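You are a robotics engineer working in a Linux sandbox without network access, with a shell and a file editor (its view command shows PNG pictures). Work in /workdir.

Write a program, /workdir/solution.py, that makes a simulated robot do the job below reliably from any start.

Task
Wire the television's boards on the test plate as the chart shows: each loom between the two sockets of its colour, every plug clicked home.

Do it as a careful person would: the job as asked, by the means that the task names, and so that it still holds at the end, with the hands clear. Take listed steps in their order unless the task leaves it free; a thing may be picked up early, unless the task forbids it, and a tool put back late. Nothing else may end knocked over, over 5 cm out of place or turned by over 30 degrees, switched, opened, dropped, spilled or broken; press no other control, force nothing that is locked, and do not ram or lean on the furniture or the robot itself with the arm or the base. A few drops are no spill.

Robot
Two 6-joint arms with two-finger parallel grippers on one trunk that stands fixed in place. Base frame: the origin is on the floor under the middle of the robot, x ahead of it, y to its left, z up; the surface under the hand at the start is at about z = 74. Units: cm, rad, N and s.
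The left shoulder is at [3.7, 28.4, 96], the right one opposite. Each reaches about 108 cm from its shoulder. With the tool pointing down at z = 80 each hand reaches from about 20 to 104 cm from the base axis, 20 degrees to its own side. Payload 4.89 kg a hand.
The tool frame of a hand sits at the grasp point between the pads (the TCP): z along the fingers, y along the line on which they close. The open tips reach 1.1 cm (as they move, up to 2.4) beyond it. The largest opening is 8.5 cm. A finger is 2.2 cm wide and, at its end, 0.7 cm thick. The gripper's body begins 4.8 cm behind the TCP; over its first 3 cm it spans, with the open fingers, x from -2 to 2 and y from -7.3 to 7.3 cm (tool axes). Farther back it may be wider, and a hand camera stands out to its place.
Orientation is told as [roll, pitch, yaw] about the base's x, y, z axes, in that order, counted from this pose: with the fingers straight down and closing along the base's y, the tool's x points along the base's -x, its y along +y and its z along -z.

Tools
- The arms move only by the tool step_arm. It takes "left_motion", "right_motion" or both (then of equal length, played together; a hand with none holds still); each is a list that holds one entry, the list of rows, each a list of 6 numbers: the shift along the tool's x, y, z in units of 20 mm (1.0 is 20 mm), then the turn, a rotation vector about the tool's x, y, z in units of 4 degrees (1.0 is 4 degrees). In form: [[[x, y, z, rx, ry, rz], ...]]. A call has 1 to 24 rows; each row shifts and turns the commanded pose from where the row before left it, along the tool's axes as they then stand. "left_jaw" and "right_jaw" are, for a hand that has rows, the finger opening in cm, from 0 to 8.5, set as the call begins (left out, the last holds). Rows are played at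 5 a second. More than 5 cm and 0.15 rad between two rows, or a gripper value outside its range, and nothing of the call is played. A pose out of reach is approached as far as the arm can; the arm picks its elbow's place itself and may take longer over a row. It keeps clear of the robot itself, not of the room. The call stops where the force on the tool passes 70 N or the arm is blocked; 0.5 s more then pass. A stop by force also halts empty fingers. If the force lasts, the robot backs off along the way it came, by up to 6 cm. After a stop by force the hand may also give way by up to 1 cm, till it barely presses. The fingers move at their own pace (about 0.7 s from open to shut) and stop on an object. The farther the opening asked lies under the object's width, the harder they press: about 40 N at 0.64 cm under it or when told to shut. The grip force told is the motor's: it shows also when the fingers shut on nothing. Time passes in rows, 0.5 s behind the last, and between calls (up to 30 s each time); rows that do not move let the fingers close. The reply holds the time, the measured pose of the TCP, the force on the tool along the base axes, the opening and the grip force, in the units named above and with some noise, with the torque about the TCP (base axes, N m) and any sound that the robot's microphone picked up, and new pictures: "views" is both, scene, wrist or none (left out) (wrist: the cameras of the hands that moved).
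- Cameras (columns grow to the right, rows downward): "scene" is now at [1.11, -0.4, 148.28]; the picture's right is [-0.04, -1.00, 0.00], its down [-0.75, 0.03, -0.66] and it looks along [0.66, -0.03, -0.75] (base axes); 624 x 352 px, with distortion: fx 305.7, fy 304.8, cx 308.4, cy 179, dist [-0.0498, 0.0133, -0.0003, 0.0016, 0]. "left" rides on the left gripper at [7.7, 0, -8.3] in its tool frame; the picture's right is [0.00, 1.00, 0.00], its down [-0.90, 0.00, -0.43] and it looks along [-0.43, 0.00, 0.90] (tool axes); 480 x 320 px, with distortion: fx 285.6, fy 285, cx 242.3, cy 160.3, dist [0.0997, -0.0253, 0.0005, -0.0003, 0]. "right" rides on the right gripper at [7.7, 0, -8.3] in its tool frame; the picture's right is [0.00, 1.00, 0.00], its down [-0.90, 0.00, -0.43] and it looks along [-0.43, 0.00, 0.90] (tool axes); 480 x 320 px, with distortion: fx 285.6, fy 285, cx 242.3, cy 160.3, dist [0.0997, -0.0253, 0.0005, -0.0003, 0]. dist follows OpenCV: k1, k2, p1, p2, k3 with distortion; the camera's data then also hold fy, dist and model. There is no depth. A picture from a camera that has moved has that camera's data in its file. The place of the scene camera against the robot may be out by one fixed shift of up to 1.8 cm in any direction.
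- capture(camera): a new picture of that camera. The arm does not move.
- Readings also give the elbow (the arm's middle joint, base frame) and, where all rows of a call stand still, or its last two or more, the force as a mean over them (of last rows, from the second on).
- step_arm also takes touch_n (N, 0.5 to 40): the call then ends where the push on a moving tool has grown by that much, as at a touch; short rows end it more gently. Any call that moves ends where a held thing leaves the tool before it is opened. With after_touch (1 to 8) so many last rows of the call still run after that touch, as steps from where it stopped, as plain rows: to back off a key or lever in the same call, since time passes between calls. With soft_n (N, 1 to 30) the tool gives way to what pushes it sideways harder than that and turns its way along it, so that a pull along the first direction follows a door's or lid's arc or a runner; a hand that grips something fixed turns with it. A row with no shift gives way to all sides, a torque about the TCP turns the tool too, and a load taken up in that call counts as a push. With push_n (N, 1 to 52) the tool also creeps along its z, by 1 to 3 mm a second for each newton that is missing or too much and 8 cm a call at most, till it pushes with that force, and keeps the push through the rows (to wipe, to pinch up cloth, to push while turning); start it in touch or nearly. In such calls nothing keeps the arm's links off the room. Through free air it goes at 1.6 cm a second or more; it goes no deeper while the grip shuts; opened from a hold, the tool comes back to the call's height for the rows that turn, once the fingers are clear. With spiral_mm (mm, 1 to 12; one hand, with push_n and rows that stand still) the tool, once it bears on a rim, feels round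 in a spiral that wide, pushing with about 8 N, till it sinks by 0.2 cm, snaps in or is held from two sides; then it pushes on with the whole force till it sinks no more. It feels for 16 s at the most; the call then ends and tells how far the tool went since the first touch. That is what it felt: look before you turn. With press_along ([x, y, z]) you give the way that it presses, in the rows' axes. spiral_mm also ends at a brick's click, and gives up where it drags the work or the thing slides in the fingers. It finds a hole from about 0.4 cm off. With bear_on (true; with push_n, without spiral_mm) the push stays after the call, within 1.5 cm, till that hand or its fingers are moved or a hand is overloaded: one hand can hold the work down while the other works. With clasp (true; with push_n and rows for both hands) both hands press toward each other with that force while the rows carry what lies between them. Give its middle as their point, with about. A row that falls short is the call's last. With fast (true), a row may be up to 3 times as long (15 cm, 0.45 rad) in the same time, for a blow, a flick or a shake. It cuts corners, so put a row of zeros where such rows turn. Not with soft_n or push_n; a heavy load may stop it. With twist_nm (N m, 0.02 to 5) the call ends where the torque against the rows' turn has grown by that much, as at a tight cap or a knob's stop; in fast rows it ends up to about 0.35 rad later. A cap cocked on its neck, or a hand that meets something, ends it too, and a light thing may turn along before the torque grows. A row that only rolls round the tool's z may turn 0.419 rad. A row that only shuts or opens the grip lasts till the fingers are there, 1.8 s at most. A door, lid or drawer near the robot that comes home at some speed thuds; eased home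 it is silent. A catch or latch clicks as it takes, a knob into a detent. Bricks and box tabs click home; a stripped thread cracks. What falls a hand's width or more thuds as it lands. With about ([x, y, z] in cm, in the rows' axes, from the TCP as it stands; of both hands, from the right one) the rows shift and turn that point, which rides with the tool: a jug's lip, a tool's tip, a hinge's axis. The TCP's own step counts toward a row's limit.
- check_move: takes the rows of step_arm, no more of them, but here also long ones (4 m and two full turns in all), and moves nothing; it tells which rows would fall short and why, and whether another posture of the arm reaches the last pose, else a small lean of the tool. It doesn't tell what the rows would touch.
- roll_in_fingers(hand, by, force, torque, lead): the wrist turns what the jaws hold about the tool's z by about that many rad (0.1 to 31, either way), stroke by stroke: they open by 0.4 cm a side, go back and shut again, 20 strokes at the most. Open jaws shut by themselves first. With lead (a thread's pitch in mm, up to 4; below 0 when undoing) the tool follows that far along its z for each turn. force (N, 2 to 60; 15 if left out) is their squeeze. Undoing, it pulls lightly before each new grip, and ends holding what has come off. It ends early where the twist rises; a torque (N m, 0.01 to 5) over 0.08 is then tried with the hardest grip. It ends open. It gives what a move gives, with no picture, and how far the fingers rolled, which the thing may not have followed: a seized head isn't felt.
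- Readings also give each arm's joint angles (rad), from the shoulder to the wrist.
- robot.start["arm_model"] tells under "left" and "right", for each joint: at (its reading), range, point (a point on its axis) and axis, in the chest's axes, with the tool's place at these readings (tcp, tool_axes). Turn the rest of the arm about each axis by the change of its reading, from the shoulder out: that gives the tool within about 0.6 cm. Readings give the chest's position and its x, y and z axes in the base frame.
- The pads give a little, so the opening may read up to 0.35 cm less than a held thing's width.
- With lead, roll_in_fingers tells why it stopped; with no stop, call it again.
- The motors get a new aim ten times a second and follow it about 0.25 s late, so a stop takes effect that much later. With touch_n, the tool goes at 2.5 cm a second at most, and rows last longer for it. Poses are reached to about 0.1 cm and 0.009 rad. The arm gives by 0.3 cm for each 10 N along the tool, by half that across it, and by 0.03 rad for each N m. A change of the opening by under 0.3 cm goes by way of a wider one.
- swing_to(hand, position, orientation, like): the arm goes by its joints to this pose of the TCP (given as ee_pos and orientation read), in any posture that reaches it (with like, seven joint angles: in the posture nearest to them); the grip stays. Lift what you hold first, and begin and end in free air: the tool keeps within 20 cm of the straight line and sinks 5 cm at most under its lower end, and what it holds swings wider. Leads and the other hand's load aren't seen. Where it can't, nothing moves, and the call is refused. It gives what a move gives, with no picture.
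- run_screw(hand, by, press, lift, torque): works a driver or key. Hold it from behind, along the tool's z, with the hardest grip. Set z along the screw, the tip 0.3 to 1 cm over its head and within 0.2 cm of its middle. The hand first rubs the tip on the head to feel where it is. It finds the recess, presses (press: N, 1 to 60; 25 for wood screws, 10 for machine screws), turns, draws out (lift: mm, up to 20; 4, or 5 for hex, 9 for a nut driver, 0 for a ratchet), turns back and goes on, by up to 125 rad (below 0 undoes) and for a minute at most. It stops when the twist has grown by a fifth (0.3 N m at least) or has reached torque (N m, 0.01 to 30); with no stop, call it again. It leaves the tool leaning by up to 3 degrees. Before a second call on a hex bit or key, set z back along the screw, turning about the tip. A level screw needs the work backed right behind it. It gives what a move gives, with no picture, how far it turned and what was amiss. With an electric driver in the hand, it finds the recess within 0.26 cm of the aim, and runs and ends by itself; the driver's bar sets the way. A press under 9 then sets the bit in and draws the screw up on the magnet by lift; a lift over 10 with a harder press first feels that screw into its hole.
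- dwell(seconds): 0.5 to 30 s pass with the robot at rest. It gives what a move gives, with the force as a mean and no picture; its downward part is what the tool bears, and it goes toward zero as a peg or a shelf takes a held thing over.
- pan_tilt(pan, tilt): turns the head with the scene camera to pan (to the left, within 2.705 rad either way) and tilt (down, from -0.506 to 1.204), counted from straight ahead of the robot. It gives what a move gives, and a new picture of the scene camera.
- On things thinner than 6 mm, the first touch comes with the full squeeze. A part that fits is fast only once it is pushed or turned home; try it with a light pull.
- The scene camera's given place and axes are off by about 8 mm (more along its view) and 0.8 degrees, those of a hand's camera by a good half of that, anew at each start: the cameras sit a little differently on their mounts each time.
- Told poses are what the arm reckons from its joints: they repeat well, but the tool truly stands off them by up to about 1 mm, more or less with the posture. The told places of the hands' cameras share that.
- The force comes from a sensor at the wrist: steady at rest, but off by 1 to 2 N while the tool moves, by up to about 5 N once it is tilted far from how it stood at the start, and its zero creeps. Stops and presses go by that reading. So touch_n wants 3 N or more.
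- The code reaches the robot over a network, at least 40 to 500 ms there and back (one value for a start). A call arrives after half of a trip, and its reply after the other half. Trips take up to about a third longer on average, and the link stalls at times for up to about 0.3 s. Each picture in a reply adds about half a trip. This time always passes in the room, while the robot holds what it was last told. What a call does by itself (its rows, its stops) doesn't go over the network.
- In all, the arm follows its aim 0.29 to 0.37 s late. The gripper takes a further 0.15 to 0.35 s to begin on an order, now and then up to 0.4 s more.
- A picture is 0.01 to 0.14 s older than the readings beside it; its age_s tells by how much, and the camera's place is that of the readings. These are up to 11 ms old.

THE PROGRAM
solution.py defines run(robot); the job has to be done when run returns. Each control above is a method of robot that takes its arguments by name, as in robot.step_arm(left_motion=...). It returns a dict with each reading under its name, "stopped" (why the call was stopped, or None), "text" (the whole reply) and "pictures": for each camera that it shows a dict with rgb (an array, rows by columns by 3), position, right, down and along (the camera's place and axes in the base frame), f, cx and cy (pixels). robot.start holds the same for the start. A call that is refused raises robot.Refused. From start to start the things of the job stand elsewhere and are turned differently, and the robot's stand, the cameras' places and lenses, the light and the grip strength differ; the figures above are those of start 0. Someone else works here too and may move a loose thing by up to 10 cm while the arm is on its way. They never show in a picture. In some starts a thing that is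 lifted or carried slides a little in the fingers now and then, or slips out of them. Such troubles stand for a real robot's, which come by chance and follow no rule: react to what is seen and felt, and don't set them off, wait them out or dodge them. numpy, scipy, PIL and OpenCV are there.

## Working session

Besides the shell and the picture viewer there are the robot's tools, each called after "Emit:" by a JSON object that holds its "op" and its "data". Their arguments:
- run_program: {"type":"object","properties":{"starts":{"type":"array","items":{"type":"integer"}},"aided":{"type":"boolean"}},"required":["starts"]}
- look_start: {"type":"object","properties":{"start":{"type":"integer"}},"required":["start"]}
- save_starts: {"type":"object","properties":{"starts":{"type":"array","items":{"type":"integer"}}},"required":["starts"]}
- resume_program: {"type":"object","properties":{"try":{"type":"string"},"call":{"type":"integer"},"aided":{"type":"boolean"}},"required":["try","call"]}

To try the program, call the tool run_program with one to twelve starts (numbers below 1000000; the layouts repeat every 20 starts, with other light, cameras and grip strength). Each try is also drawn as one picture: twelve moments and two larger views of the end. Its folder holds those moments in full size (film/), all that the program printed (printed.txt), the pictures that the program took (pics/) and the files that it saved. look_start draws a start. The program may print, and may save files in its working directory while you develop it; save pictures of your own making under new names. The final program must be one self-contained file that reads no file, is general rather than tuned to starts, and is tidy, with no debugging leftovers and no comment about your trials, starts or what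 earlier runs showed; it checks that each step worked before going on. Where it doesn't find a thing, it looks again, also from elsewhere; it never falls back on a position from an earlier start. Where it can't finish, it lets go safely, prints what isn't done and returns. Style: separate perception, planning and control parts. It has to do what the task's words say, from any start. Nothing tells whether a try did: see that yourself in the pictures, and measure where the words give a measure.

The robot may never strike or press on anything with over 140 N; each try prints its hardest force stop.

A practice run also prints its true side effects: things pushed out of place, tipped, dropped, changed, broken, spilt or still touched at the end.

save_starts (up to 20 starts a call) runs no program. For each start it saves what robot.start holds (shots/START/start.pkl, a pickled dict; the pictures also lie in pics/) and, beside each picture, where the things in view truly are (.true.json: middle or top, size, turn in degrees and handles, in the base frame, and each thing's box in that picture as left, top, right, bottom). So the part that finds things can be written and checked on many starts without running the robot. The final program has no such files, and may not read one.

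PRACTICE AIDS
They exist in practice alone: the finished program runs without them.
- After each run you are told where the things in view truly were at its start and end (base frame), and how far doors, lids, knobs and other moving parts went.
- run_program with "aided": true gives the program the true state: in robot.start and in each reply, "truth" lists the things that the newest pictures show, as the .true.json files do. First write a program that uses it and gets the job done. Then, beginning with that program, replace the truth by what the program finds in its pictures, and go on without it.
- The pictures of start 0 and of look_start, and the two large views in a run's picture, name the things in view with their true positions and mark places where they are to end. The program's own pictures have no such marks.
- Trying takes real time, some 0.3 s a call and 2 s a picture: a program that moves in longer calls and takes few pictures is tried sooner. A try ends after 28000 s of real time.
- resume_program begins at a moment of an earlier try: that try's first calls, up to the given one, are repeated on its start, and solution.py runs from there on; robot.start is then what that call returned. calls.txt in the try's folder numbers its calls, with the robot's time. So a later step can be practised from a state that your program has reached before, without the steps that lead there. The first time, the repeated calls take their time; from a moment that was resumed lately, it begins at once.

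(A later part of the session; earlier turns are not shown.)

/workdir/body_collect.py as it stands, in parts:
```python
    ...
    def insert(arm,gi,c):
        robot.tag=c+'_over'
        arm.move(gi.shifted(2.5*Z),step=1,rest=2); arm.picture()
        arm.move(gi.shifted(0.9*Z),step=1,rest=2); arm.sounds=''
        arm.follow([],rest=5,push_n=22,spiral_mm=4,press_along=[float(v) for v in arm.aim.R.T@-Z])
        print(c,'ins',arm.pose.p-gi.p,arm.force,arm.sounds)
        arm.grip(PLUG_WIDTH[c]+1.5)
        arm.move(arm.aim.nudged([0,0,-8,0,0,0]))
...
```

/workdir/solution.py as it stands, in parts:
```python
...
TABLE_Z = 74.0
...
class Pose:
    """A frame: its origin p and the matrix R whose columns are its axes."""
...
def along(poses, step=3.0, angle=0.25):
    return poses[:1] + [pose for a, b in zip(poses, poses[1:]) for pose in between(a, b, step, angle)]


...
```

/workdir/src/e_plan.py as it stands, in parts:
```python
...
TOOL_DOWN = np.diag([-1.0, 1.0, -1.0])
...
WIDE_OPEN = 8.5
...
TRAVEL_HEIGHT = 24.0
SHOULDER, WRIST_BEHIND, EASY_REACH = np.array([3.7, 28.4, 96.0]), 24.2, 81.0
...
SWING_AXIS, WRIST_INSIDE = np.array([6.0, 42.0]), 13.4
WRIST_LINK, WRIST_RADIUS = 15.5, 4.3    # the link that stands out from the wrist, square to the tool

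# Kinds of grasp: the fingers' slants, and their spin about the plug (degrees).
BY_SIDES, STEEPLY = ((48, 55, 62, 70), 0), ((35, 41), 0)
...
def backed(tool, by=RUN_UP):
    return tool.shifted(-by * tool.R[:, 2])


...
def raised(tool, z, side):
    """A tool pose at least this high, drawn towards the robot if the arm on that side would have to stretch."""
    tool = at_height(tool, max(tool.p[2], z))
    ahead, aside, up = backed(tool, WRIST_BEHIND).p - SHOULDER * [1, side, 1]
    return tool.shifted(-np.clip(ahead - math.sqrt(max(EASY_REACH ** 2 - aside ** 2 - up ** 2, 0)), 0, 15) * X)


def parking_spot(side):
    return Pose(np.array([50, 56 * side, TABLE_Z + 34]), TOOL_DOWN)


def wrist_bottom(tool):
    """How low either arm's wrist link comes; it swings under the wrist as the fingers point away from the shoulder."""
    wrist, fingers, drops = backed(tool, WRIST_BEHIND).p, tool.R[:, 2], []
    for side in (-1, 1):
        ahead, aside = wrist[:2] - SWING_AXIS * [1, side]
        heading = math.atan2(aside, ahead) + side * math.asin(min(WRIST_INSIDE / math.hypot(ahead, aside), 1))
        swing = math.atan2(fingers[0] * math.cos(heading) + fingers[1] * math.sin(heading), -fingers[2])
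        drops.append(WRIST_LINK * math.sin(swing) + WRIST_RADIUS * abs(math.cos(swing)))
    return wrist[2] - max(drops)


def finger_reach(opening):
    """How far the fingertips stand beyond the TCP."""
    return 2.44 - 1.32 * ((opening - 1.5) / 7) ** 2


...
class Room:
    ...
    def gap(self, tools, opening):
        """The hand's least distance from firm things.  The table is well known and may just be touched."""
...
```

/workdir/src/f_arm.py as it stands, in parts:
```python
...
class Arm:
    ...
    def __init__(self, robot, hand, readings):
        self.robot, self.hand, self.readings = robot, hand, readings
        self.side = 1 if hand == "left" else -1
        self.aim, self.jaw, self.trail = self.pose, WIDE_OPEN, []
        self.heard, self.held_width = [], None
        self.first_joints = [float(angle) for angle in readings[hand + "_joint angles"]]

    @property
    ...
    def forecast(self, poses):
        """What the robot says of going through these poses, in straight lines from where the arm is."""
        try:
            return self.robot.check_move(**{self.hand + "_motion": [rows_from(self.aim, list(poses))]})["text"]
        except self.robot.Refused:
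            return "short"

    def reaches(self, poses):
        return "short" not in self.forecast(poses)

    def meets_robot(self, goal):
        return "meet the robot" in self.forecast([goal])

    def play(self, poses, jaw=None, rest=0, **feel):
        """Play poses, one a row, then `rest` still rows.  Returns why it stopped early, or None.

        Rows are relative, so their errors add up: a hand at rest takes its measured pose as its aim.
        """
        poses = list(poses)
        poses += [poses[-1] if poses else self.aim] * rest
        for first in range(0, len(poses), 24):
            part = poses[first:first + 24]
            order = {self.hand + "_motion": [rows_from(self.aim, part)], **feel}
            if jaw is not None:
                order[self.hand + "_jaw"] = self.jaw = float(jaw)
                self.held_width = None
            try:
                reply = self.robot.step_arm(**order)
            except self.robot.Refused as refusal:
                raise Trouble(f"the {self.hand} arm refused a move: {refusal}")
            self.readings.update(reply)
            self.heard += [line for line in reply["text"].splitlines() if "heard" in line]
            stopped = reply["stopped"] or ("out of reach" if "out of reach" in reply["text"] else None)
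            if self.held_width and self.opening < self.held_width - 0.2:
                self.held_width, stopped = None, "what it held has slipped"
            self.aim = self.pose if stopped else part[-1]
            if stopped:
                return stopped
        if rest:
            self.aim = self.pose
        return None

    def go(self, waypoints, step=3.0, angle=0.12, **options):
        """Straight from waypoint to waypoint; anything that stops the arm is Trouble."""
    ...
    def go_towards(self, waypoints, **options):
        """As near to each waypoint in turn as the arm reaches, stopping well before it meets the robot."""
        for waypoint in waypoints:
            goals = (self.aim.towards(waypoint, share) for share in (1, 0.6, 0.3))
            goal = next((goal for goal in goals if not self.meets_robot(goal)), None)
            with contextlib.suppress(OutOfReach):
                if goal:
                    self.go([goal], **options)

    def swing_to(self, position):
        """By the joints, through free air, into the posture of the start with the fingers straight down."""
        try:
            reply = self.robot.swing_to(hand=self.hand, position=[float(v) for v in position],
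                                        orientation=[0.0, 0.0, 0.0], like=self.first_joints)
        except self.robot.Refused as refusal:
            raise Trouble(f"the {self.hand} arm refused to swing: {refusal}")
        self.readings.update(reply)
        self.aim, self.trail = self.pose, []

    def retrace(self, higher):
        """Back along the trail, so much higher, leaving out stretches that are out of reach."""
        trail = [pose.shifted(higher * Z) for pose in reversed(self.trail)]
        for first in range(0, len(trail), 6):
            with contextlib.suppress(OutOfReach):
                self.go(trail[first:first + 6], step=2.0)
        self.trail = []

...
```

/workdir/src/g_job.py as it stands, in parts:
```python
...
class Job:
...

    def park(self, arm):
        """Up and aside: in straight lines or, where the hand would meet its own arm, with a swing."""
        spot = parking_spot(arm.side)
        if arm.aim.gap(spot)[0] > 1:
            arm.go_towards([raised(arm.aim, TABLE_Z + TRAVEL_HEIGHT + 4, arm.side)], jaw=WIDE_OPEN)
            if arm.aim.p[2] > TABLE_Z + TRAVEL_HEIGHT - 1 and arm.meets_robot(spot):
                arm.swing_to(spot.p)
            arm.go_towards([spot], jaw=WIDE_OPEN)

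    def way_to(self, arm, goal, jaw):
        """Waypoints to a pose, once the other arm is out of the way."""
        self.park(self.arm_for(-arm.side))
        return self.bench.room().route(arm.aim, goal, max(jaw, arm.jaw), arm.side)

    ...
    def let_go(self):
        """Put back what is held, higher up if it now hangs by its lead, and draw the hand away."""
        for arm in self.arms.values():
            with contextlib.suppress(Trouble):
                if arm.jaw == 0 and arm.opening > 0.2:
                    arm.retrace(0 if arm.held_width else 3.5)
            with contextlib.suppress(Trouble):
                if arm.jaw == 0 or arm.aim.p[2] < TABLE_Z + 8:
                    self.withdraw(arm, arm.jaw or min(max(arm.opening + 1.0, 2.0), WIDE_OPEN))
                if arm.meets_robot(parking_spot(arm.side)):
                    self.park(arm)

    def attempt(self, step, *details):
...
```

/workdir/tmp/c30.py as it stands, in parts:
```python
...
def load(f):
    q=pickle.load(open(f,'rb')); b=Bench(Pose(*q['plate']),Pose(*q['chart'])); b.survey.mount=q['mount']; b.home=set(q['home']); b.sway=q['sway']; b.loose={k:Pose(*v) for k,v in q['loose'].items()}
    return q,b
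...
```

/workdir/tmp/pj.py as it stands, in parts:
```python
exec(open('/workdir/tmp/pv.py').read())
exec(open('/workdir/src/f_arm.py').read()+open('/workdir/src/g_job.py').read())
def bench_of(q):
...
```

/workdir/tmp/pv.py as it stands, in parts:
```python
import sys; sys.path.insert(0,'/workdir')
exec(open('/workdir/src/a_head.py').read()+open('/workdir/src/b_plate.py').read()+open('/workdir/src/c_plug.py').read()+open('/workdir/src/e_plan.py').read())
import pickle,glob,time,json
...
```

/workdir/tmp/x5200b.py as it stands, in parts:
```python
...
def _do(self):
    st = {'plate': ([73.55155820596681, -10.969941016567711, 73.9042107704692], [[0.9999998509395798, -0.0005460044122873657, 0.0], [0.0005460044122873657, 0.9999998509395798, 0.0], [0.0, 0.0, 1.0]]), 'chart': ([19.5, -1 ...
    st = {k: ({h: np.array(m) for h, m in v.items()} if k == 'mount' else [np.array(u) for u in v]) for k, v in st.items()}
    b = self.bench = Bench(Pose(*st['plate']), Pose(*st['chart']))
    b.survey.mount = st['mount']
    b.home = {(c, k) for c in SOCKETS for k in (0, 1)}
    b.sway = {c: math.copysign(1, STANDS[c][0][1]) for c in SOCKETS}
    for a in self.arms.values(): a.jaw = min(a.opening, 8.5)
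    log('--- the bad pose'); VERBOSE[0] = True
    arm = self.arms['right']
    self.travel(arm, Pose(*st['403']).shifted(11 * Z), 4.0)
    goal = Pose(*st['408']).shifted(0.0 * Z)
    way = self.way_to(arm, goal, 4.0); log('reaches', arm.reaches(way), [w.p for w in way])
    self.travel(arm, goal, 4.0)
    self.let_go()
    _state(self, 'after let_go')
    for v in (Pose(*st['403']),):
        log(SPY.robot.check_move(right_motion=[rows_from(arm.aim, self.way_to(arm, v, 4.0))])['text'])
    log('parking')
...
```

```bash
cd /workdir && grep -h "check:.*robot's body" runs/0[0-7]*/log.txt runs/08[0-4]*/log.txt 2>/dev/null | wc -l; python3 - <<'E'
p='src/f_arm.py'; s=open(p).read()
s=s.replace(s[s.index('    def swing_to(self'):s.index('    def retrace(self')],'''    def back_out(self, goal):
        """Back along the trail, till the straight way to `goal` no longer meets the robot."""
        while self.trail and self.meets_robot(goal):
            earlier, last = self.trail[:-6], self.trail[-6:]
            self.go(last[::-1], step=2.0)
            self.trail = earlier

''')
s=s.replace('''        self.first_joints = [float(angle) for angle in readings[hand + "_joint angles"]]
''','')
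s=s.replace('''        return "short" not in self.forecast(poses)
''','''        """Whether the arm can go through these poses, and without folding its hand back towards its forearm."""
        return max(wrist_fold(pose, self.side) for pose in poses) < MOST_FOLD and "short" not in self.forecast(poses)
''')
open(p,'w').write(s)

p='src/g_job.py'; s=open(p).read()
s=s.replace(s[s.index('    def park(self, arm):'):s.index('    def way_to(self')],'''    def park(self, arm):
        spot = parking_spot(arm.side)
        if arm.aim.gap(spot)[0] > 1:
            arm.go_towards([raised(arm.aim, TABLE_Z + TRAVEL_HEIGHT + 4, arm.side), spot], jaw=WIDE_OPEN)

''')
s=s.replace('''                if arm.meets_robot(parking_spot(arm.side)):
                    self.park(arm)
''','''                arm.back_out(parking_spot(arm.side))
''')
open(p,'w').write(s)

p='src/e_plan.py'; s=open(p).read()
s=s.replace(s[s.index('def wrist_bottom(tool):'):s.index('def finger_reach(')],'''def fingers_from_arm(tool, side):
    """The way of the fingers as the arm on that side has it: away from the shoulder, outwards, down."""
    ahead, aside = backed(tool, WRIST_BEHIND).p[:2] - SWING_AXIS * [1, side]
    heading = math.atan2(aside, ahead) + side * math.asin(min(WRIST_INSIDE / math.hypot(ahead, aside), 1))
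    x, y, z = tool.R[:, 2]
    cos, sin = math.cos(heading), math.sin(heading)
    return x * cos + y * sin, side * (y * cos - x * sin), -z


def wrist_fold(tool, side):
    """How far the hand is bent outwards, which is back across its own forearm."""
    away, outwards, down = fingers_from_arm(tool, side)
    return math.atan2(outwards, math.hypot(away, down))


def wrist_bottom(tool):
    """How low either arm's wrist link comes; it swings under the wrist as the fingers point away from the shoulder."""
    swings = (math.atan2(away, down) for away, _, down in (fingers_from_arm(tool, side) for side in (-1, 1)))
    drop = max(WRIST_LINK * math.sin(swing) + WRIST_RADIUS * abs(math.cos(swing)) for swing in swings)
    return backed(tool, WRIST_BEHIND).p[2] - drop


''')
s=s.replace('''WRIST_LINK, WRIST_RADIUS = 15.5, 4.3    # the link that stands out from the wrist, square to the tool
''','''WRIST_LINK, WRIST_RADIUS = 15.5, 4.3    # the link that stands out from the wrist, square to the tool
MOST_FOLD = 0.9     # a hand that is bent farther outwards brings its camera against the forearm
''')
open(p,'w').write(s)
E
./build.sh && cp solution.py final_v11.py
cat > tmp/fold.py <<'E'
import sys; sys.path.insert(0,'tmp')
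from replay import *
rows=[]
for f in glob.glob('runs/08[0-7]_*/pics/*.json')+glob.glob('runs/0[67]*/pics/*.json'):
    if 'scene' in f or 'true' in f: continue
    d=json.load(open(f)); r,dn,a=map(np.array,(d['right'],d['down'],d['along']))
    x=-0.902*dn-0.431*a; z=-0.431*dn+0.902*a
    t=S.Pose(np.array(d['position'])-7.7*x+8.3*z,np.column_stack([x,r,z]))
    rows.append((S.wrist_fold(t,1 if 'left' in f else -1),S.wrist_bottom(t),f[5:],t.p.round(1),z.round(2),x.round(2)))
rows.sort(key=lambda r:-r[0]); print(len(rows), 'over .8:',sum(r[0]>.8 for r in rows),'over .7:',sum(r[0]>.7 for r in rows))
for r in rows[:16]: print('%.2f %.1f'%r[:2],*r[2:])
E
python3 tmp/fold.py; grep -n "reaches(" solution.py
sed -i "s/goal = Pose(\*st\['408'\]).shifted(0.0 \* Z)/goal = Pose(*st['408']).shifted(0.0 * Z); log('fold', wrist_fold(goal, -1), 'gap', b.room().gap([goal], 4.0)); goal = goal.shifted(5 * Z)/" tmp/x5200b.py
./build.sh dev.py tmp/x5200b.py
```

```text
129
8050 over .8: 1 over .7: 1
1.06 72.4 087_start5200/pics/408_right.json [ 59.4 -16.   81. ] [ 0.79 -0.52 -0.31] [ 0.35 -0.02  0.94]
0.60 111.1 080_start31407/pics/327_left.json [ 64.8  14.  102.5] [ 0.25  0.51 -0.82] [-0.37 -0.74 -0.57]
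0.58 86.5 069_start175/pics/070_right.json [57.6 12.4 83.1] [ 0.7  -0.06 -0.71] [-0.71  0.05 -0.7 ]
0.57 86.5 068_start168/pics/070_right.json [57.8 12.4 83.2] [ 0.71 -0.05 -0.7 ] [-0.7   0.05 -0.71]
0.57 83.3 075_start7300/pics/150_right.json [ 72.5 -28.5  81.9] [ 0.62 -0.43 -0.66] [-0.68  0.11 -0.72]
0.57 85.4 087_start99/pics/124_right.json [ 62.6 -10.5  81.9] [ 0.65 -0.26 -0.71] [-0.74  0.01 -0.67]
0.56 87.8 063_start98/pics/171_right.json [68.2 10.5 83.4] [ 0.65 -0.15 -0.74] [-0.75 -0.01 -0.66]
0.56 113.4 080_start31407/pics/329_left.json [ 63.1  19.1 102.5] [-0.    0.57 -0.82] [ 0.   -0.82 -0.57]
0.54 86.7 066_start133/pics/071_right.json [62.6 17.1 83.2] [ 0.7  -0.03 -0.72] [-0.72  0.05 -0.7 ]
0.54 87.5 074_start7300/pics/144_right.json [ 73.6 -28.5  82.8] [ 0.5  -0.43 -0.75] [-0.83  0.01 -0.55]
0.54 87.5 074_start7300/pics/145_right.json [ 73.6 -28.5  82.8] [ 0.5  -0.43 -0.75] [-0.83  0.01 -0.55]
0.54 87.6 069_start7300/pics/143_right.json [ 73.6 -28.6  82.8] [ 0.5  -0.43 -0.75] [-0.83  0.01 -0.55]
0.54 86.8 074_start7300/pics/147_right.json [ 74.1 -28.9  82.1] [ 0.5  -0.43 -0.75] [-0.83  0.01 -0.55]
0.54 110.1 080_start31407/pics/325_left.json [ 66.6   8.8 102.6] [ 0.46  0.34 -0.82] [-0.66 -0.49 -0.57]
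0.54 86.0 074_start7300/pics/149_right.json [ 74.6 -29.3  81.3] [ 0.5  -0.43 -0.75] [-0.83  0.01 -0.55]
0.53 83.8 075_start7300/pics/189_right.json [ 73.4 -28.9  82. ] [ 0.62 -0.41 -0.67] [-0.74 -0.01 -0.68]
1341:    def reaches(self, poses):
1550:            if arm.reaches(self.way_to(arm, pose, jaw)):
1720:                if arm.reaches(self.way_to(arm, backed(tools[0]), grasp.jaw) + tools):
1743:            if arm.reaches(self.way_to(arm, backed(tools[0]), grasp.jaw) + tools):
1800:            for route in routes[:4] if arm.reaches(way_in + rise) else ():
1802:                if arm.reaches(way_in + rise + route):
1850:                    if arm.reaches(self.way_to(arm, backed(tool), grasp.jaw) + [tool] + route):
```

Emit:
{"op": "resume_program", "data": {"try": "087_start5200", "call": 331, "aided": true}}

```text
start 5200: the program ran to its end; ended at 677 s after 11 calls; force stops 0; side effects: none; picture: runs/090_start5200/film.png
truly, at the start (base frame, cm): red loom middle [61.7, 23.3, 74.3]; red plug middle [61.9, 14.7, 74.5], turned -59.0 degrees; red plug middle [66.3, 16.0, 74.5], turned -121.0 degrees; yellow loom middle [75.0, 21.7, 74.3]; yellow plug middle [74.2, 13.1, 74.5], turned 69.0 degrees; yellow plug middle [78.7, 13.9, 74.5], turned 116.0 degrees; blue loom middle [70.9, -42.6, 74.3]; blue plug middle [68.6, -34.3, 74.5], turned 84.0 degrees; blue plug middle [73.2, -34.3, 74.5], turned 102.0 degrees; green loom middle [60.2, -30.0, 75.0]; green plug middle [53.9, -24.5, 74.5], turned 149.0 degrees; green plug middle [57.7, -21.9, 74.5], turned 164.0 degrees; orange loom middle [86.3, -47.6, 74.3]; orange plug middle [82.0, -40.2, 74.5], turned 26.0 degrees; orange plug middle [86.4, -39.0, 74.5], turned -101.0 degrees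; screen cloth middle [85.9, 42.8, 75.3], its own corners [[74.1, 32.4, 74.1], [95.2, 32.4, 74.1], [96.9, 52.1, 74.4], [75.1, 52.6, 74.2]], 43% lying open
truly, at the end (base frame, cm): red loom middle [66.0, -7.5, 85.4]; red plug middle [66.0, -3.0, 77.2], turned -179.0 degrees; red plug middle [66.0, -11.5, 77.4], turned 180.0 degrees; yellow loom middle [78.2, 1.6, 84.6]; yellow plug middle [74.7, -3.0, 77.3], turned -179.0 degrees; yellow plug middle [82.9, 3.0, 77.3], turned -180.0 degrees; blue loom middle [74.1, -11.9, 84.4]; blue plug middle [78.5, -11.5, 77.2], turned 179.0 degrees; blue plug middle [71.0, -16.5, 77.3], turned -179.0 degrees; green loom middle [72.9, -22.0, 84.6]; green plug middle [66.1, -21.6, 77.4], turned -180.0 degrees; green plug middle [79.0, -20.0, 77.3], turned 179.0 degrees; orange loom middle [73.5, -28.6, 84.8]; orange plug middle [68.5, -26.8, 77.2], turned 180.0 degrees; orange plug middle [78.0, -27.0, 77.3], turned 179.0 degrees
All five looms are wired.
```

```bash
cd /workdir && cp final_v10.py solution.py; cut -c1-260 runs/090_start5200/log.txt
```

```text
--- the bad pose
   after play None p [59.59 -21.12 97.56] z [0.50 0.01 -0.87] x [-0.87 0 -0.50] joints [0.17 0.12 0 2.12 2.76 1.65 0.15] force [-0.90 0.50 -2.60] bottom 107.2
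fold 1.0650805356043467 gap -3.027908855033573
reaches False [array([59.59, -21.12, 97.90]), array([59.44, -16.01, 97.90]), array([59.44, -16.01, 85.95])]
   after play None p [59.51 -16.05 85.95] z [0.80 -0.52 -0.31] x [0.35 -0.02 0.94] joints [0.58 0.87 0 1.98 3.75 2.63 -2.70] force [0.20 -0.70 -4.80] bottom 77.3
[3] let_go
after let_go p [59.51 -16.05 85.95] z [0.80 -0.52 -0.31] x [0.35 -0.02 0.94] joints [0.58 0.87 0 1.98 3.75 2.63 -2.70] force [0.20 -0.70 -4.80] bottom 77.3
every row is in reach
parking
[4] let_go
   after play None p [59.48 -16.16 102.00] z [0.79 -0.52 -0.30] x [0.35 -0.02 0.94] joints [0.58 0.50 0 2.01 3.40 2.63 -2.70] force [0.50 -0.80 -4.60] bottom 93.3
      [8] check: right hand would fall short: row 1 (row 1: the arm would meet the robot's body; short by 39.7 cm and 2.688 rad; another posture of the arm reaches the last pose
      [9] check: right hand would fall short: row 1 (row 1: the arm would meet the robot's body; short by 23.1 cm and 1.571 rad; another posture of the arm reaches the last pose
      [10] check: right hand would fall short: row 1 (row 1: the arm would meet the robot's body; short by 10.6 cm and 0.716 rad; another posture of the arm reaches the last pose
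real time 14 s
```

```bash
cd /workdir && python3 - <<'E'
p='src/f_arm.py'; s=open(p).read()
s=s.replace('''    def meets_robot(self, goal):
        return "meet the robot" in self.forecast([goal])
''','''    def meets_robot(self, poses):
        return "meet the robot" in self.forecast(poses)
''')
s=s.replace("if not self.meets_robot(goal)), None)","if not self.meets_robot([goal])), None)")
s=s.replace('''    def back_out(self, goal):
        """Back along the trail, till the straight way to `goal` no longer meets the robot."""
        while self.trail and self.meets_robot(goal):
''','''    def back_out(self):
        """Back along the trail, till the arm can park without meeting the robot."""
        while self.trail and self.meets_robot(parking_way(self.aim, self.side)):
''')
s=s.replace('''            with contextlib.suppress(OutOfReach):
                if goal:
                    self.go([goal], **options)
''','''            if goal:
                with contextlib.suppress(OutOfReach):
                    self.go([goal], **options)
''')
open(p,'w').write(s)
p='src/g_job.py'; s=open(p).read()
s=s.replace(s[s.index('    def park(self, arm):'):s.index('    def way_to(self')],'''    def park(self, arm):
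        way = parking_way(arm.aim, arm.side)
        if arm.aim.gap(way[-1])[0] > 1:
            arm.go_towards(way, jaw=WIDE_OPEN)

''')
s=s.replace("arm.back_out(parking_spot(arm.side))","arm.back_out()")
open(p,'w').write(s)
p='src/e_plan.py'; s=open(p).read()
s=s.replace('''def parking_spot(side):
    return Pose(np.array([50, 56 * side, TABLE_Z + 34]), TOOL_DOWN)
''','''def parking_way(tool, side):
    """Waypoints up and aside, to where the hand on that side is out of the other's way."""
    return [raised(tool, TABLE_Z + TRAVEL_HEIGHT + 4, side), Pose(np.array([50, 56 * side, TABLE_Z + 34]), TOOL_DOWN)]
''')
open(p,'w').write(s)
E
./build.sh && cp solution.py final_v11.py && diff final_v10.py final_v11.py; awk 'length>120' final_v11.py; ./build.sh dev.py tmp/x5200b.py
```

```text
757a758,761
> # The left arm swings about this upright axis, its wrist so far inside the plane of its links.
> SWING_AXIS, WRIST_INSIDE = np.array([6.0, 42.0]), 13.4
> WRIST_LINK, WRIST_RADIUS = 15.5, 4.3    # the link that stands out from the wrist, square to the tool
> MOST_FOLD = 0.9     # a hand that is bent farther outwards brings its camera against the forearm
807a812,838
> def parking_way(tool, side):
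>     """Waypoints up and aside, to where the hand on that side is out of the other's way."""
>     return [raised(tool, TABLE_Z + TRAVEL_HEIGHT + 4, side), Pose(np.array([50, 56 * side, TABLE_Z + 34]), TOOL_DOWN)]
> 
> 
> def fingers_from_arm(tool, side):
>     """The way of the fingers as the arm on that side has it: away from the shoulder, outwards, down."""
>     ahead, aside = backed(tool, WRIST_BEHIND).p[:2] - SWING_AXIS * [1, side]
>     heading = math.atan2(aside, ahead) + side * math.asin(min(WRIST_INSIDE / math.hypot(ahead, aside), 1))
>     x, y, z = tool.R[:, 2]
>     cos, sin = math.cos(heading), math.sin(heading)
>     return x * cos + y * sin, side * (y * cos - x * sin), -z
> 
> 
> def wrist_fold(tool, side):
>     """How far the hand is bent outwards, which is back across its own forearm."""
>     away, outwards, down = fingers_from_arm(tool, side)
>     return math.atan2(outwards, math.hypot(away, down))
> 
> 
> def wrist_bottom(tool):
>     """How low either arm's wrist link comes; it swings under the wrist as the fingers point away from the shoulder."""
>     swings = (math.atan2(away, down) for away, _, down in (fingers_from_arm(tool, side) for side in (-1, 1)))
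>     drop = max(WRIST_LINK * math.sin(swing) + WRIST_RADIUS * abs(math.cos(swing)) for swing in swings)
>     return backed(tool, WRIST_BEHIND).p[2] - drop
> 
> 
896c927,928
<         return float(min(gaps.min(), 0.4 + min(height, 8 * height)))
---
>         wrist_height = min(map(wrist_bottom, tools)) - self.table
>         return float(min(gaps.min(), 0.4 + min(height, 8 * height), wrist_height - 1.5))
1303,1304c1335,1336
<     def reaches(self, poses):
<         """Whether the arm can go through these poses, in straight lines from where it is."""
---
>     def forecast(self, poses):
>         """What the robot says of going through these poses, in straight lines from where the arm is."""
1306c1338
<             reply = self.robot.check_move(**{self.hand + "_motion": [rows_from(self.aim, list(poses))]})
---
>             return self.robot.check_move(**{self.hand + "_motion": [rows_from(self.aim, list(poses))]})["text"]
1308,1309c1340,1347
<             return False
<         return "short" not in reply["text"]
---
>             return "short"
> 
>     def reaches(self, poses):
>         """Whether the arm can go through these poses, and without folding its hand back towards its forearm."""
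>         return max(wrist_fold(pose, self.side) for pose in poses) < MOST_FOLD and "short" not in self.forecast(poses)
> 
>     def meets_robot(self, poses):
>         return "meet the robot" in self.forecast(poses)
1352c1390
<         """As near to each waypoint in turn as the arm reaches."""
---
>         """As near to each waypoint in turn as the arm reaches, stopping well before it meets the robot."""
1354,1355c1392,1403
<             with contextlib.suppress(OutOfReach):
<                 self.go([waypoint], **options)
---
>             goals = (self.aim.towards(waypoint, share) for share in (1, 0.6, 0.3))
>             goal = next((goal for goal in goals if not self.meets_robot([goal])), None)
>             if goal:
>                 with contextlib.suppress(OutOfReach):
>                     self.go([goal], **options)
> 
>     def back_out(self):
>         """Back along the trail, till the arm can park without meeting the robot."""
>         while self.trail and self.meets_robot(parking_way(self.aim, self.side)):
>             earlier, last = self.trail[:-6], self.trail[-6:]
>             self.go(last[::-1], step=2.0)
>             self.trail = earlier
1399a1448
> STANDS_HIGH = 0.35  # a plug that is seen this far above its seat may not be home
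1470,1472c1519,1521
<         spot = Pose(np.array([50, 56 * arm.side, TABLE_Z + 34]), TOOL_DOWN)
<         if arm.aim.gap(spot)[0] > 1:
<             arm.go_towards([raised(arm.aim, TABLE_Z + TRAVEL_HEIGHT + 4, arm.side), spot], jaw=WIDE_OPEN)
---
>         way = parking_way(arm.aim, arm.side)
>         if arm.aim.gap(way[-1])[0] > 1:
>             arm.go_towards(way, jaw=WIDE_OPEN)
1598c1647
<         """Look at the wired sockets; those without a plug down in them no longer count as done."""
---
>         """Look at the wired sockets.  Empty ones no longer count as done; a plug that stands high is pressed again."""
1608c1657
<                 seat = bench.seat(colour, k)
---
>                 seat, empty = bench.seat(colour, k), (colour, k) in mouths
1610c1659
<                 if (colour, k) in mouths or min(heights, default=0) > 0.35:
---
>                 if empty or min(heights, default=0) > STANDS_HIGH:
1612c1661,1663
<                     bench.loose[colour], self.last_held[colour] = seat.shifted(0.7 * Z), seat.p
---
>                     bench.loose[colour], self.last_held[colour] = seat.shifted(0.3 * Z), seat.p
>                     if not empty:
>                         self.attempt(self.press_again, colour, k)
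1848a1900,1914
>     def press_again(self, colour, k):
>         """Take a plug where it stands in its socket and press it down.  If it stays high, plug it in anew."""
>         seat = self.bench.seat(colour, k)
>         plan = self.plan_second(colour, self.bench.loose[colour], seat)
>         if not plan:
>             raise Trouble("the plug cannot be taken in its socket")
>         arm, plug, grasp, route = plan
>         self.close_on(arm, plug, grasp)
>         if arm.press_down(2) or height_in_socket(self.models[colour], self.view(arm), seat)[0] <= STANDS_HIGH:
>             self.bench.home.add((colour, k))
>         else:
>             arm.go(route, step=1.2, angle=0.08)
>             self.plug_in(arm, colour, k, grasp)
>         self.withdraw(arm, grasp.jaw)
> 
1859a1926
>                 arm.back_out()
```

Emit:
{"op": "resume_program", "data": {"try": "087_start5200", "call": 331, "aided": true}}

```text
start 5200: the program ran to its end; ended at 684 s after 12 calls; force stops 0; side effects: red loom is still touched; yellow loom is still touched; blue loom is still touched; yellow loom a does not stay where it was left; red loom b does not stay where it was left; pressed on main red socket with the arm or base; picture: runs/091_start5200/film.png
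truly, at the start (base frame, cm): red loom middle [61.7, 23.3, 74.3]; red plug middle [61.9, 14.7, 74.5], turned -59.0 degrees; red plug middle [66.3, 16.0, 74.5], turned -121.0 degrees; yellow loom middle [75.0, 21.7, 74.3]; yellow plug middle [74.2, 13.1, 74.5], turned 69.0 degrees; yellow plug middle [78.7, 13.9, 74.5], turned 116.0 degrees; blue loom middle [70.9, -42.6, 74.3]; blue plug middle [68.6, -34.3, 74.5], turned 84.0 degrees; blue plug middle [73.2, -34.3, 74.5], turned 102.0 degrees; green loom middle [60.2, -30.0, 75.0]; green plug middle [53.9, -24.5, 74.5], turned 149.0 degrees; green plug middle [57.7, -21.9, 74.5], turned 164.0 degrees; orange loom middle [86.3, -47.6, 74.3]; orange plug middle [82.0, -40.2, 74.5], turned 26.0 degrees; orange plug middle [86.4, -39.0, 74.5], turned -101.0 degrees; screen cloth middle [85.9, 42.8, 75.3], its own corners [[74.1, 32.4, 74.1], [95.2, 32.4, 74.1], [96.9, 52.1, 74.4], [75.1, 52.6, 74.2]], 43% lying open
truly, at the end (base frame, cm): red loom middle [67.5, -8.1, 83.1]; red plug middle [66.0, -3.0, 77.2], turned -179.0 degrees; red plug middle [66.6, -11.7, 77.7], turned -180.0 degrees; yellow loom middle [78.2, 1.6, 84.6]; yellow plug middle [74.7, -3.0, 77.3], turned -179.0 degrees; yellow plug middle [82.9, 3.0, 77.3], turned -180.0 degrees; blue loom middle [73.9, -11.0, 83.6]; blue plug middle [78.5, -11.5, 77.2], turned 180.0 degrees; blue plug middle [71.0, -16.5, 77.3], turned -179.0 degrees; green loom middle [72.4, -23.0, 83.2]; green plug middle [66.1, -21.6, 77.4], turned -180.0 degrees; green plug middle [79.0, -20.0, 77.3], turned 179.0 degrees; orange loom middle [73.5, -28.6, 84.8]; orange plug middle [68.5, -26.8, 77.2], turned 180.0 degrees; orange plug middle [78.0, -27.0, 77.3],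 turned 179.0 degrees; wiring chart middle [101.7, -21.3, 87.3], turned -91.0 degrees
All five looms are wired.
```

```bash
cd /workdir && cp final_v11.py solution.py; cut -c1-240 runs/091_start5200/log.txt
```

```text
--- the bad pose
   after play None p [59.59 -21.12 97.56] z [0.50 0.01 -0.87] x [-0.87 0 -0.50] joints [0.17 0.12 0 2.12 2.76 1.65 0.15] force [-0.90 0.50 -2.60] bottom 107.2
fold 1.0650805356043467 gap -3.027908855033573
reaches False [array([59.59, -21.12, 97.90]), array([59.44, -16.01, 97.90]), array([59.44, -16.01, 85.95])]
   after play None p [59.51 -16.05 85.95] z [0.80 -0.52 -0.31] x [0.35 -0.02 0.94] joints [0.58 0.87 0 1.98 3.75 2.63 -2.70] force [0.20 -0.70 -4.80] bottom 77.3
[3] let_go
      [4] check: right hand would fall short: row 2 (row 2: the arm would meet the robot's body; short by 34.1 cm and 2.304 rad; another posture of the arm reaches the last pose
   after play None p [59.43 -16.51 97.90] z [0.73 -0.58 -0.36] x [0.27 -0.23 0.93] joints [0.58 0.54 0 2.00 3.22 2.67 -2.30] force [0.40 -0.60 -4.80] bottom 90.5
after let_go p [59.43 -16.51 97.90] z [0.73 -0.58 -0.36] x [0.27 -0.23 0.93] joints [0.58 0.54 0 2.00 3.22 2.67 -2.30] force [0.40 -0.60 -4.80] bottom 90.5
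every row is in reach
parking
[6] let_go
   after play None p [60.13 -16.45 101.56] z [0.72 -0.60 -0.35] x [0.26 -0.24 0.93] joints [0.58 0.47 0 1.97 3.09 2.68 -2.27] force [33.80 13.50 -19.80] bottom 94.1
      [11] ['the right forearm leant on something, up to 913 N', 'heard: pop', 'hardest press of base, trunk or arm so far: 912 N', "stopped in row 1 (right hand): the arm was blocked (arm near the robot's body); the commanded pose is now t
   after play stopped in row 1 (right hand): the arm was blocked (arm near the robot's body); the commanded pose is now the measured one p [74.10 -19.75 87.20] z [0.53 -0.85 -0.09] x [-0.22 -0.24 0.95] joints [0.46 1.20 0 1.28 3.27 3.00 -2.
real time 25 s
```

```bash
cd /workdir && python3 - <<'E'
p='src/f_arm.py'; s=open(p).read()
s=s.replace(s[s.index('    def reaches(self, poses):'):s.index('    def play(self')],'''    def folds(self, poses):
        """Whether the hand would be bent back towards its forearm anywhere on the way through these poses."""
        return any(wrist_fold(pose, self.side) > MOST_FOLD for pose in along([self.aim, *poses], 10, 0.15)[1:])

    def reaches(self, poses):
        return not self.folds(poses) and "short" not in self.forecast(poses)

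    def meets_robot(self, poses):
        return self.folds(poses) or "meet the robot" in self.forecast(poses)

''')
open(p,'w').write(s)
E
./build.sh && cp solution.py final_v11.py && ./build.sh dev.py tmp/x5200b.py
cat > tmp/fold2.py <<'E'
import sys; sys.path.insert(0,'tmp'); sys.path.insert(0,'/workdir')
import json,glob,numpy as np, final_v11 as S
worst=[]
for run in sorted(glob.glob('runs/08[567]_*')):
    for hand,side in (('left',1),('right',-1)):
        prev=None
        for f in sorted(glob.glob(run+'/pics/*_%s.json'%hand),key=lambda f:int(f.split('/')[-1].split('_')[0])):
            d=json.load(open(f)); r,dn,a=map(np.array,(d['right'],d['down'],d['along']))
            x=-0.902*dn-0.431*a; z=-0.431*dn+0.902*a
            t=S.Pose(np.array(d['position'])-7.7*x+8.3*z,S.Rotation.from_matrix(np.column_stack([x,r,z])).as_matrix())
            park=max(S.wrist_fold(p,side) for p in S.along([t]+S.parking_way(t,side),10,0.15))
            step=max(S.wrist_fold(p,side) for p in S.along([prev,t],10,0.15)) if prev else 0
            worst.append((round(max(park,step),2),round(park,2),round(step,2),f[5:])); prev=t
for w in sorted(worst,reverse=True)[:6]: print(w)
E
python3 tmp/fold2.py
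```

```text
(1.12, 1.12, 1.09, '087_start5200/pics/408_right.json')
(0.57, 0.57, 0.57, '087_start99/pics/124_right.json')
(0.57, 0.18, 0.57, '087_start99/pics/132_right.json')
(0.53, 0.51, 0.53, '087_start68/pics/125_right.json')
(0.53, 0.46, 0.53, '087_start68/pics/129_right.json')
(0.52, 0.52, 0.52, '086_start255/pics/150_right.json')
```

Emit:
{"op": "resume_program", "data": {"try": "087_start5200", "call": 331, "aided": true}}

```text
start 5200: the program ran to its end; ended at 687 s after 13 calls; force stops 0; side effects: none; picture: runs/092_start5200/film.png
truly, at the start (base frame, cm): red loom middle [61.7, 23.3, 74.3]; red plug middle [61.9, 14.7, 74.5], turned -59.0 degrees; red plug middle [66.3, 16.0, 74.5], turned -121.0 degrees; yellow loom middle [75.0, 21.7, 74.3]; yellow plug middle [74.2, 13.1, 74.5], turned 69.0 degrees; yellow plug middle [78.7, 13.9, 74.5], turned 116.0 degrees; blue loom middle [70.9, -42.6, 74.3]; blue plug middle [68.6, -34.3, 74.5], turned 84.0 degrees; blue plug middle [73.2, -34.3, 74.5], turned 102.0 degrees; green loom middle [60.2, -30.0, 75.0]; green plug middle [53.9, -24.5, 74.5], turned 149.0 degrees; green plug middle [57.7, -21.9, 74.5], turned 164.0 degrees; orange loom middle [86.3, -47.6, 74.3]; orange plug middle [82.0, -40.2, 74.5], turned 26.0 degrees; orange plug middle [86.4, -39.0, 74.5], turned -101.0 degrees; screen cloth middle [85.9, 42.8, 75.3], its own corners [[74.1, 32.4, 74.1], [95.2, 32.4, 74.1], [96.9, 52.1, 74.4], [75.1, 52.6, 74.2]], 43% lying open
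truly, at the end (base frame, cm): red loom middle [66.0, -7.5, 85.4]; red plug middle [66.0, -3.0, 77.2], turned -179.0 degrees; red plug middle [66.0, -11.5, 77.4], turned 180.0 degrees; yellow loom middle [78.2, 1.6, 84.6]; yellow plug middle [74.7, -3.0, 77.3], turned -179.0 degrees; yellow plug middle [82.9, 3.0, 77.3], turned -180.0 degrees; blue loom middle [74.1, -11.9, 84.4]; blue plug middle [78.5, -11.5, 77.2], turned 179.0 degrees; blue plug middle [71.0, -16.5, 77.3], turned -179.0 degrees; green loom middle [72.9, -22.0, 84.6]; green plug middle [66.1, -21.6, 77.4], turned -180.0 degrees; green plug middle [79.0, -20.0, 77.3], turned 179.0 degrees; orange loom middle [73.5, -28.6, 84.8]; orange plug middle [68.5, -26.8, 77.2], turned 180.0 degrees; orange plug middle [78.0, -27.0, 77.3], turned 179.0 degrees
All five looms are wired.
```

```bash
cd /workdir && cp final_v11.py solution.py; cut -c1-240 runs/092_start5200/log.txt
```

```text
--- the bad pose
   after play None p [59.59 -21.12 97.56] z [0.50 0.01 -0.87] x [-0.87 0 -0.50] joints [0.17 0.12 0 2.12 2.76 1.65 0.15] force [-0.90 0.50 -2.60] bottom 107.2
fold 1.0650805356043467 gap -3.027908855033573
reaches False [array([59.59, -21.12, 97.90]), array([59.44, -16.01, 97.90]), array([59.44, -16.01, 85.95])]
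   after play None p [59.51 -16.05 85.95] z [0.80 -0.52 -0.31] x [0.35 -0.02 0.94] joints [0.58 0.87 0 1.98 3.75 2.63 -2.70] force [0.20 -0.70 -4.80] bottom 77.3
[3] let_go
   after play None p [59.46 -16.52 97.96] z [0.73 -0.58 -0.36] x [0.28 -0.23 0.93] joints [0.58 0.53 0 2.00 3.21 2.66 -2.30] force [0.40 -0.80 -3.80] bottom 90.7
   after play None p [59.51 -17.73 97.91] z [0.54 -0.62 -0.57] x [-0.09 -0.71 0.69] joints [0.53 0.39 0 1.92 2.56 2.51 -1.32] force [0.30 -1.00 -4.20] bottom 96.5
   after play None p [59.53 -18.91 97.96] z [0.41 -0.48 -0.78] x [-0.53 -0.82 0.22] joints [0.43 0.29 0 1.89 2.39 2.22 -0.71] force [0 0.30 -2.50] bottom 103.8
after let_go p [59.53 -18.91 97.96] z [0.41 -0.48 -0.78] x [-0.53 -0.82 0.22] joints [0.43 0.29 0 1.89 2.39 2.22 -0.71] force [0 0.30 -2.50] bottom 103.8
every row is in reach
parking
[7] let_go
   after play None p [59.51 -18.91 102.03] z [0.41 -0.48 -0.78] x [-0.53 -0.82 0.22] joints [0.43 0.23 0 1.83 2.29 2.22 -0.71] force [-0.20 -0.80 -2.60] bottom 107.8
   after play None p [49.99 -56.05 108.00] z [0 0 -1.00] x [-1.00 0 0] joints [-0.61 -0.11 0 1.83 1.73 1.57 -0.60] force [0.80 0.10 0.40] bottom 127.9
real time 20 s
```

```bash
cd /workdir && cmp solution.py final_v11.py && cat src/*.py | cmp - solution.py && cp -r src src_v11 && grep -c "development wrapper" solution.py
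```

```text
0
```

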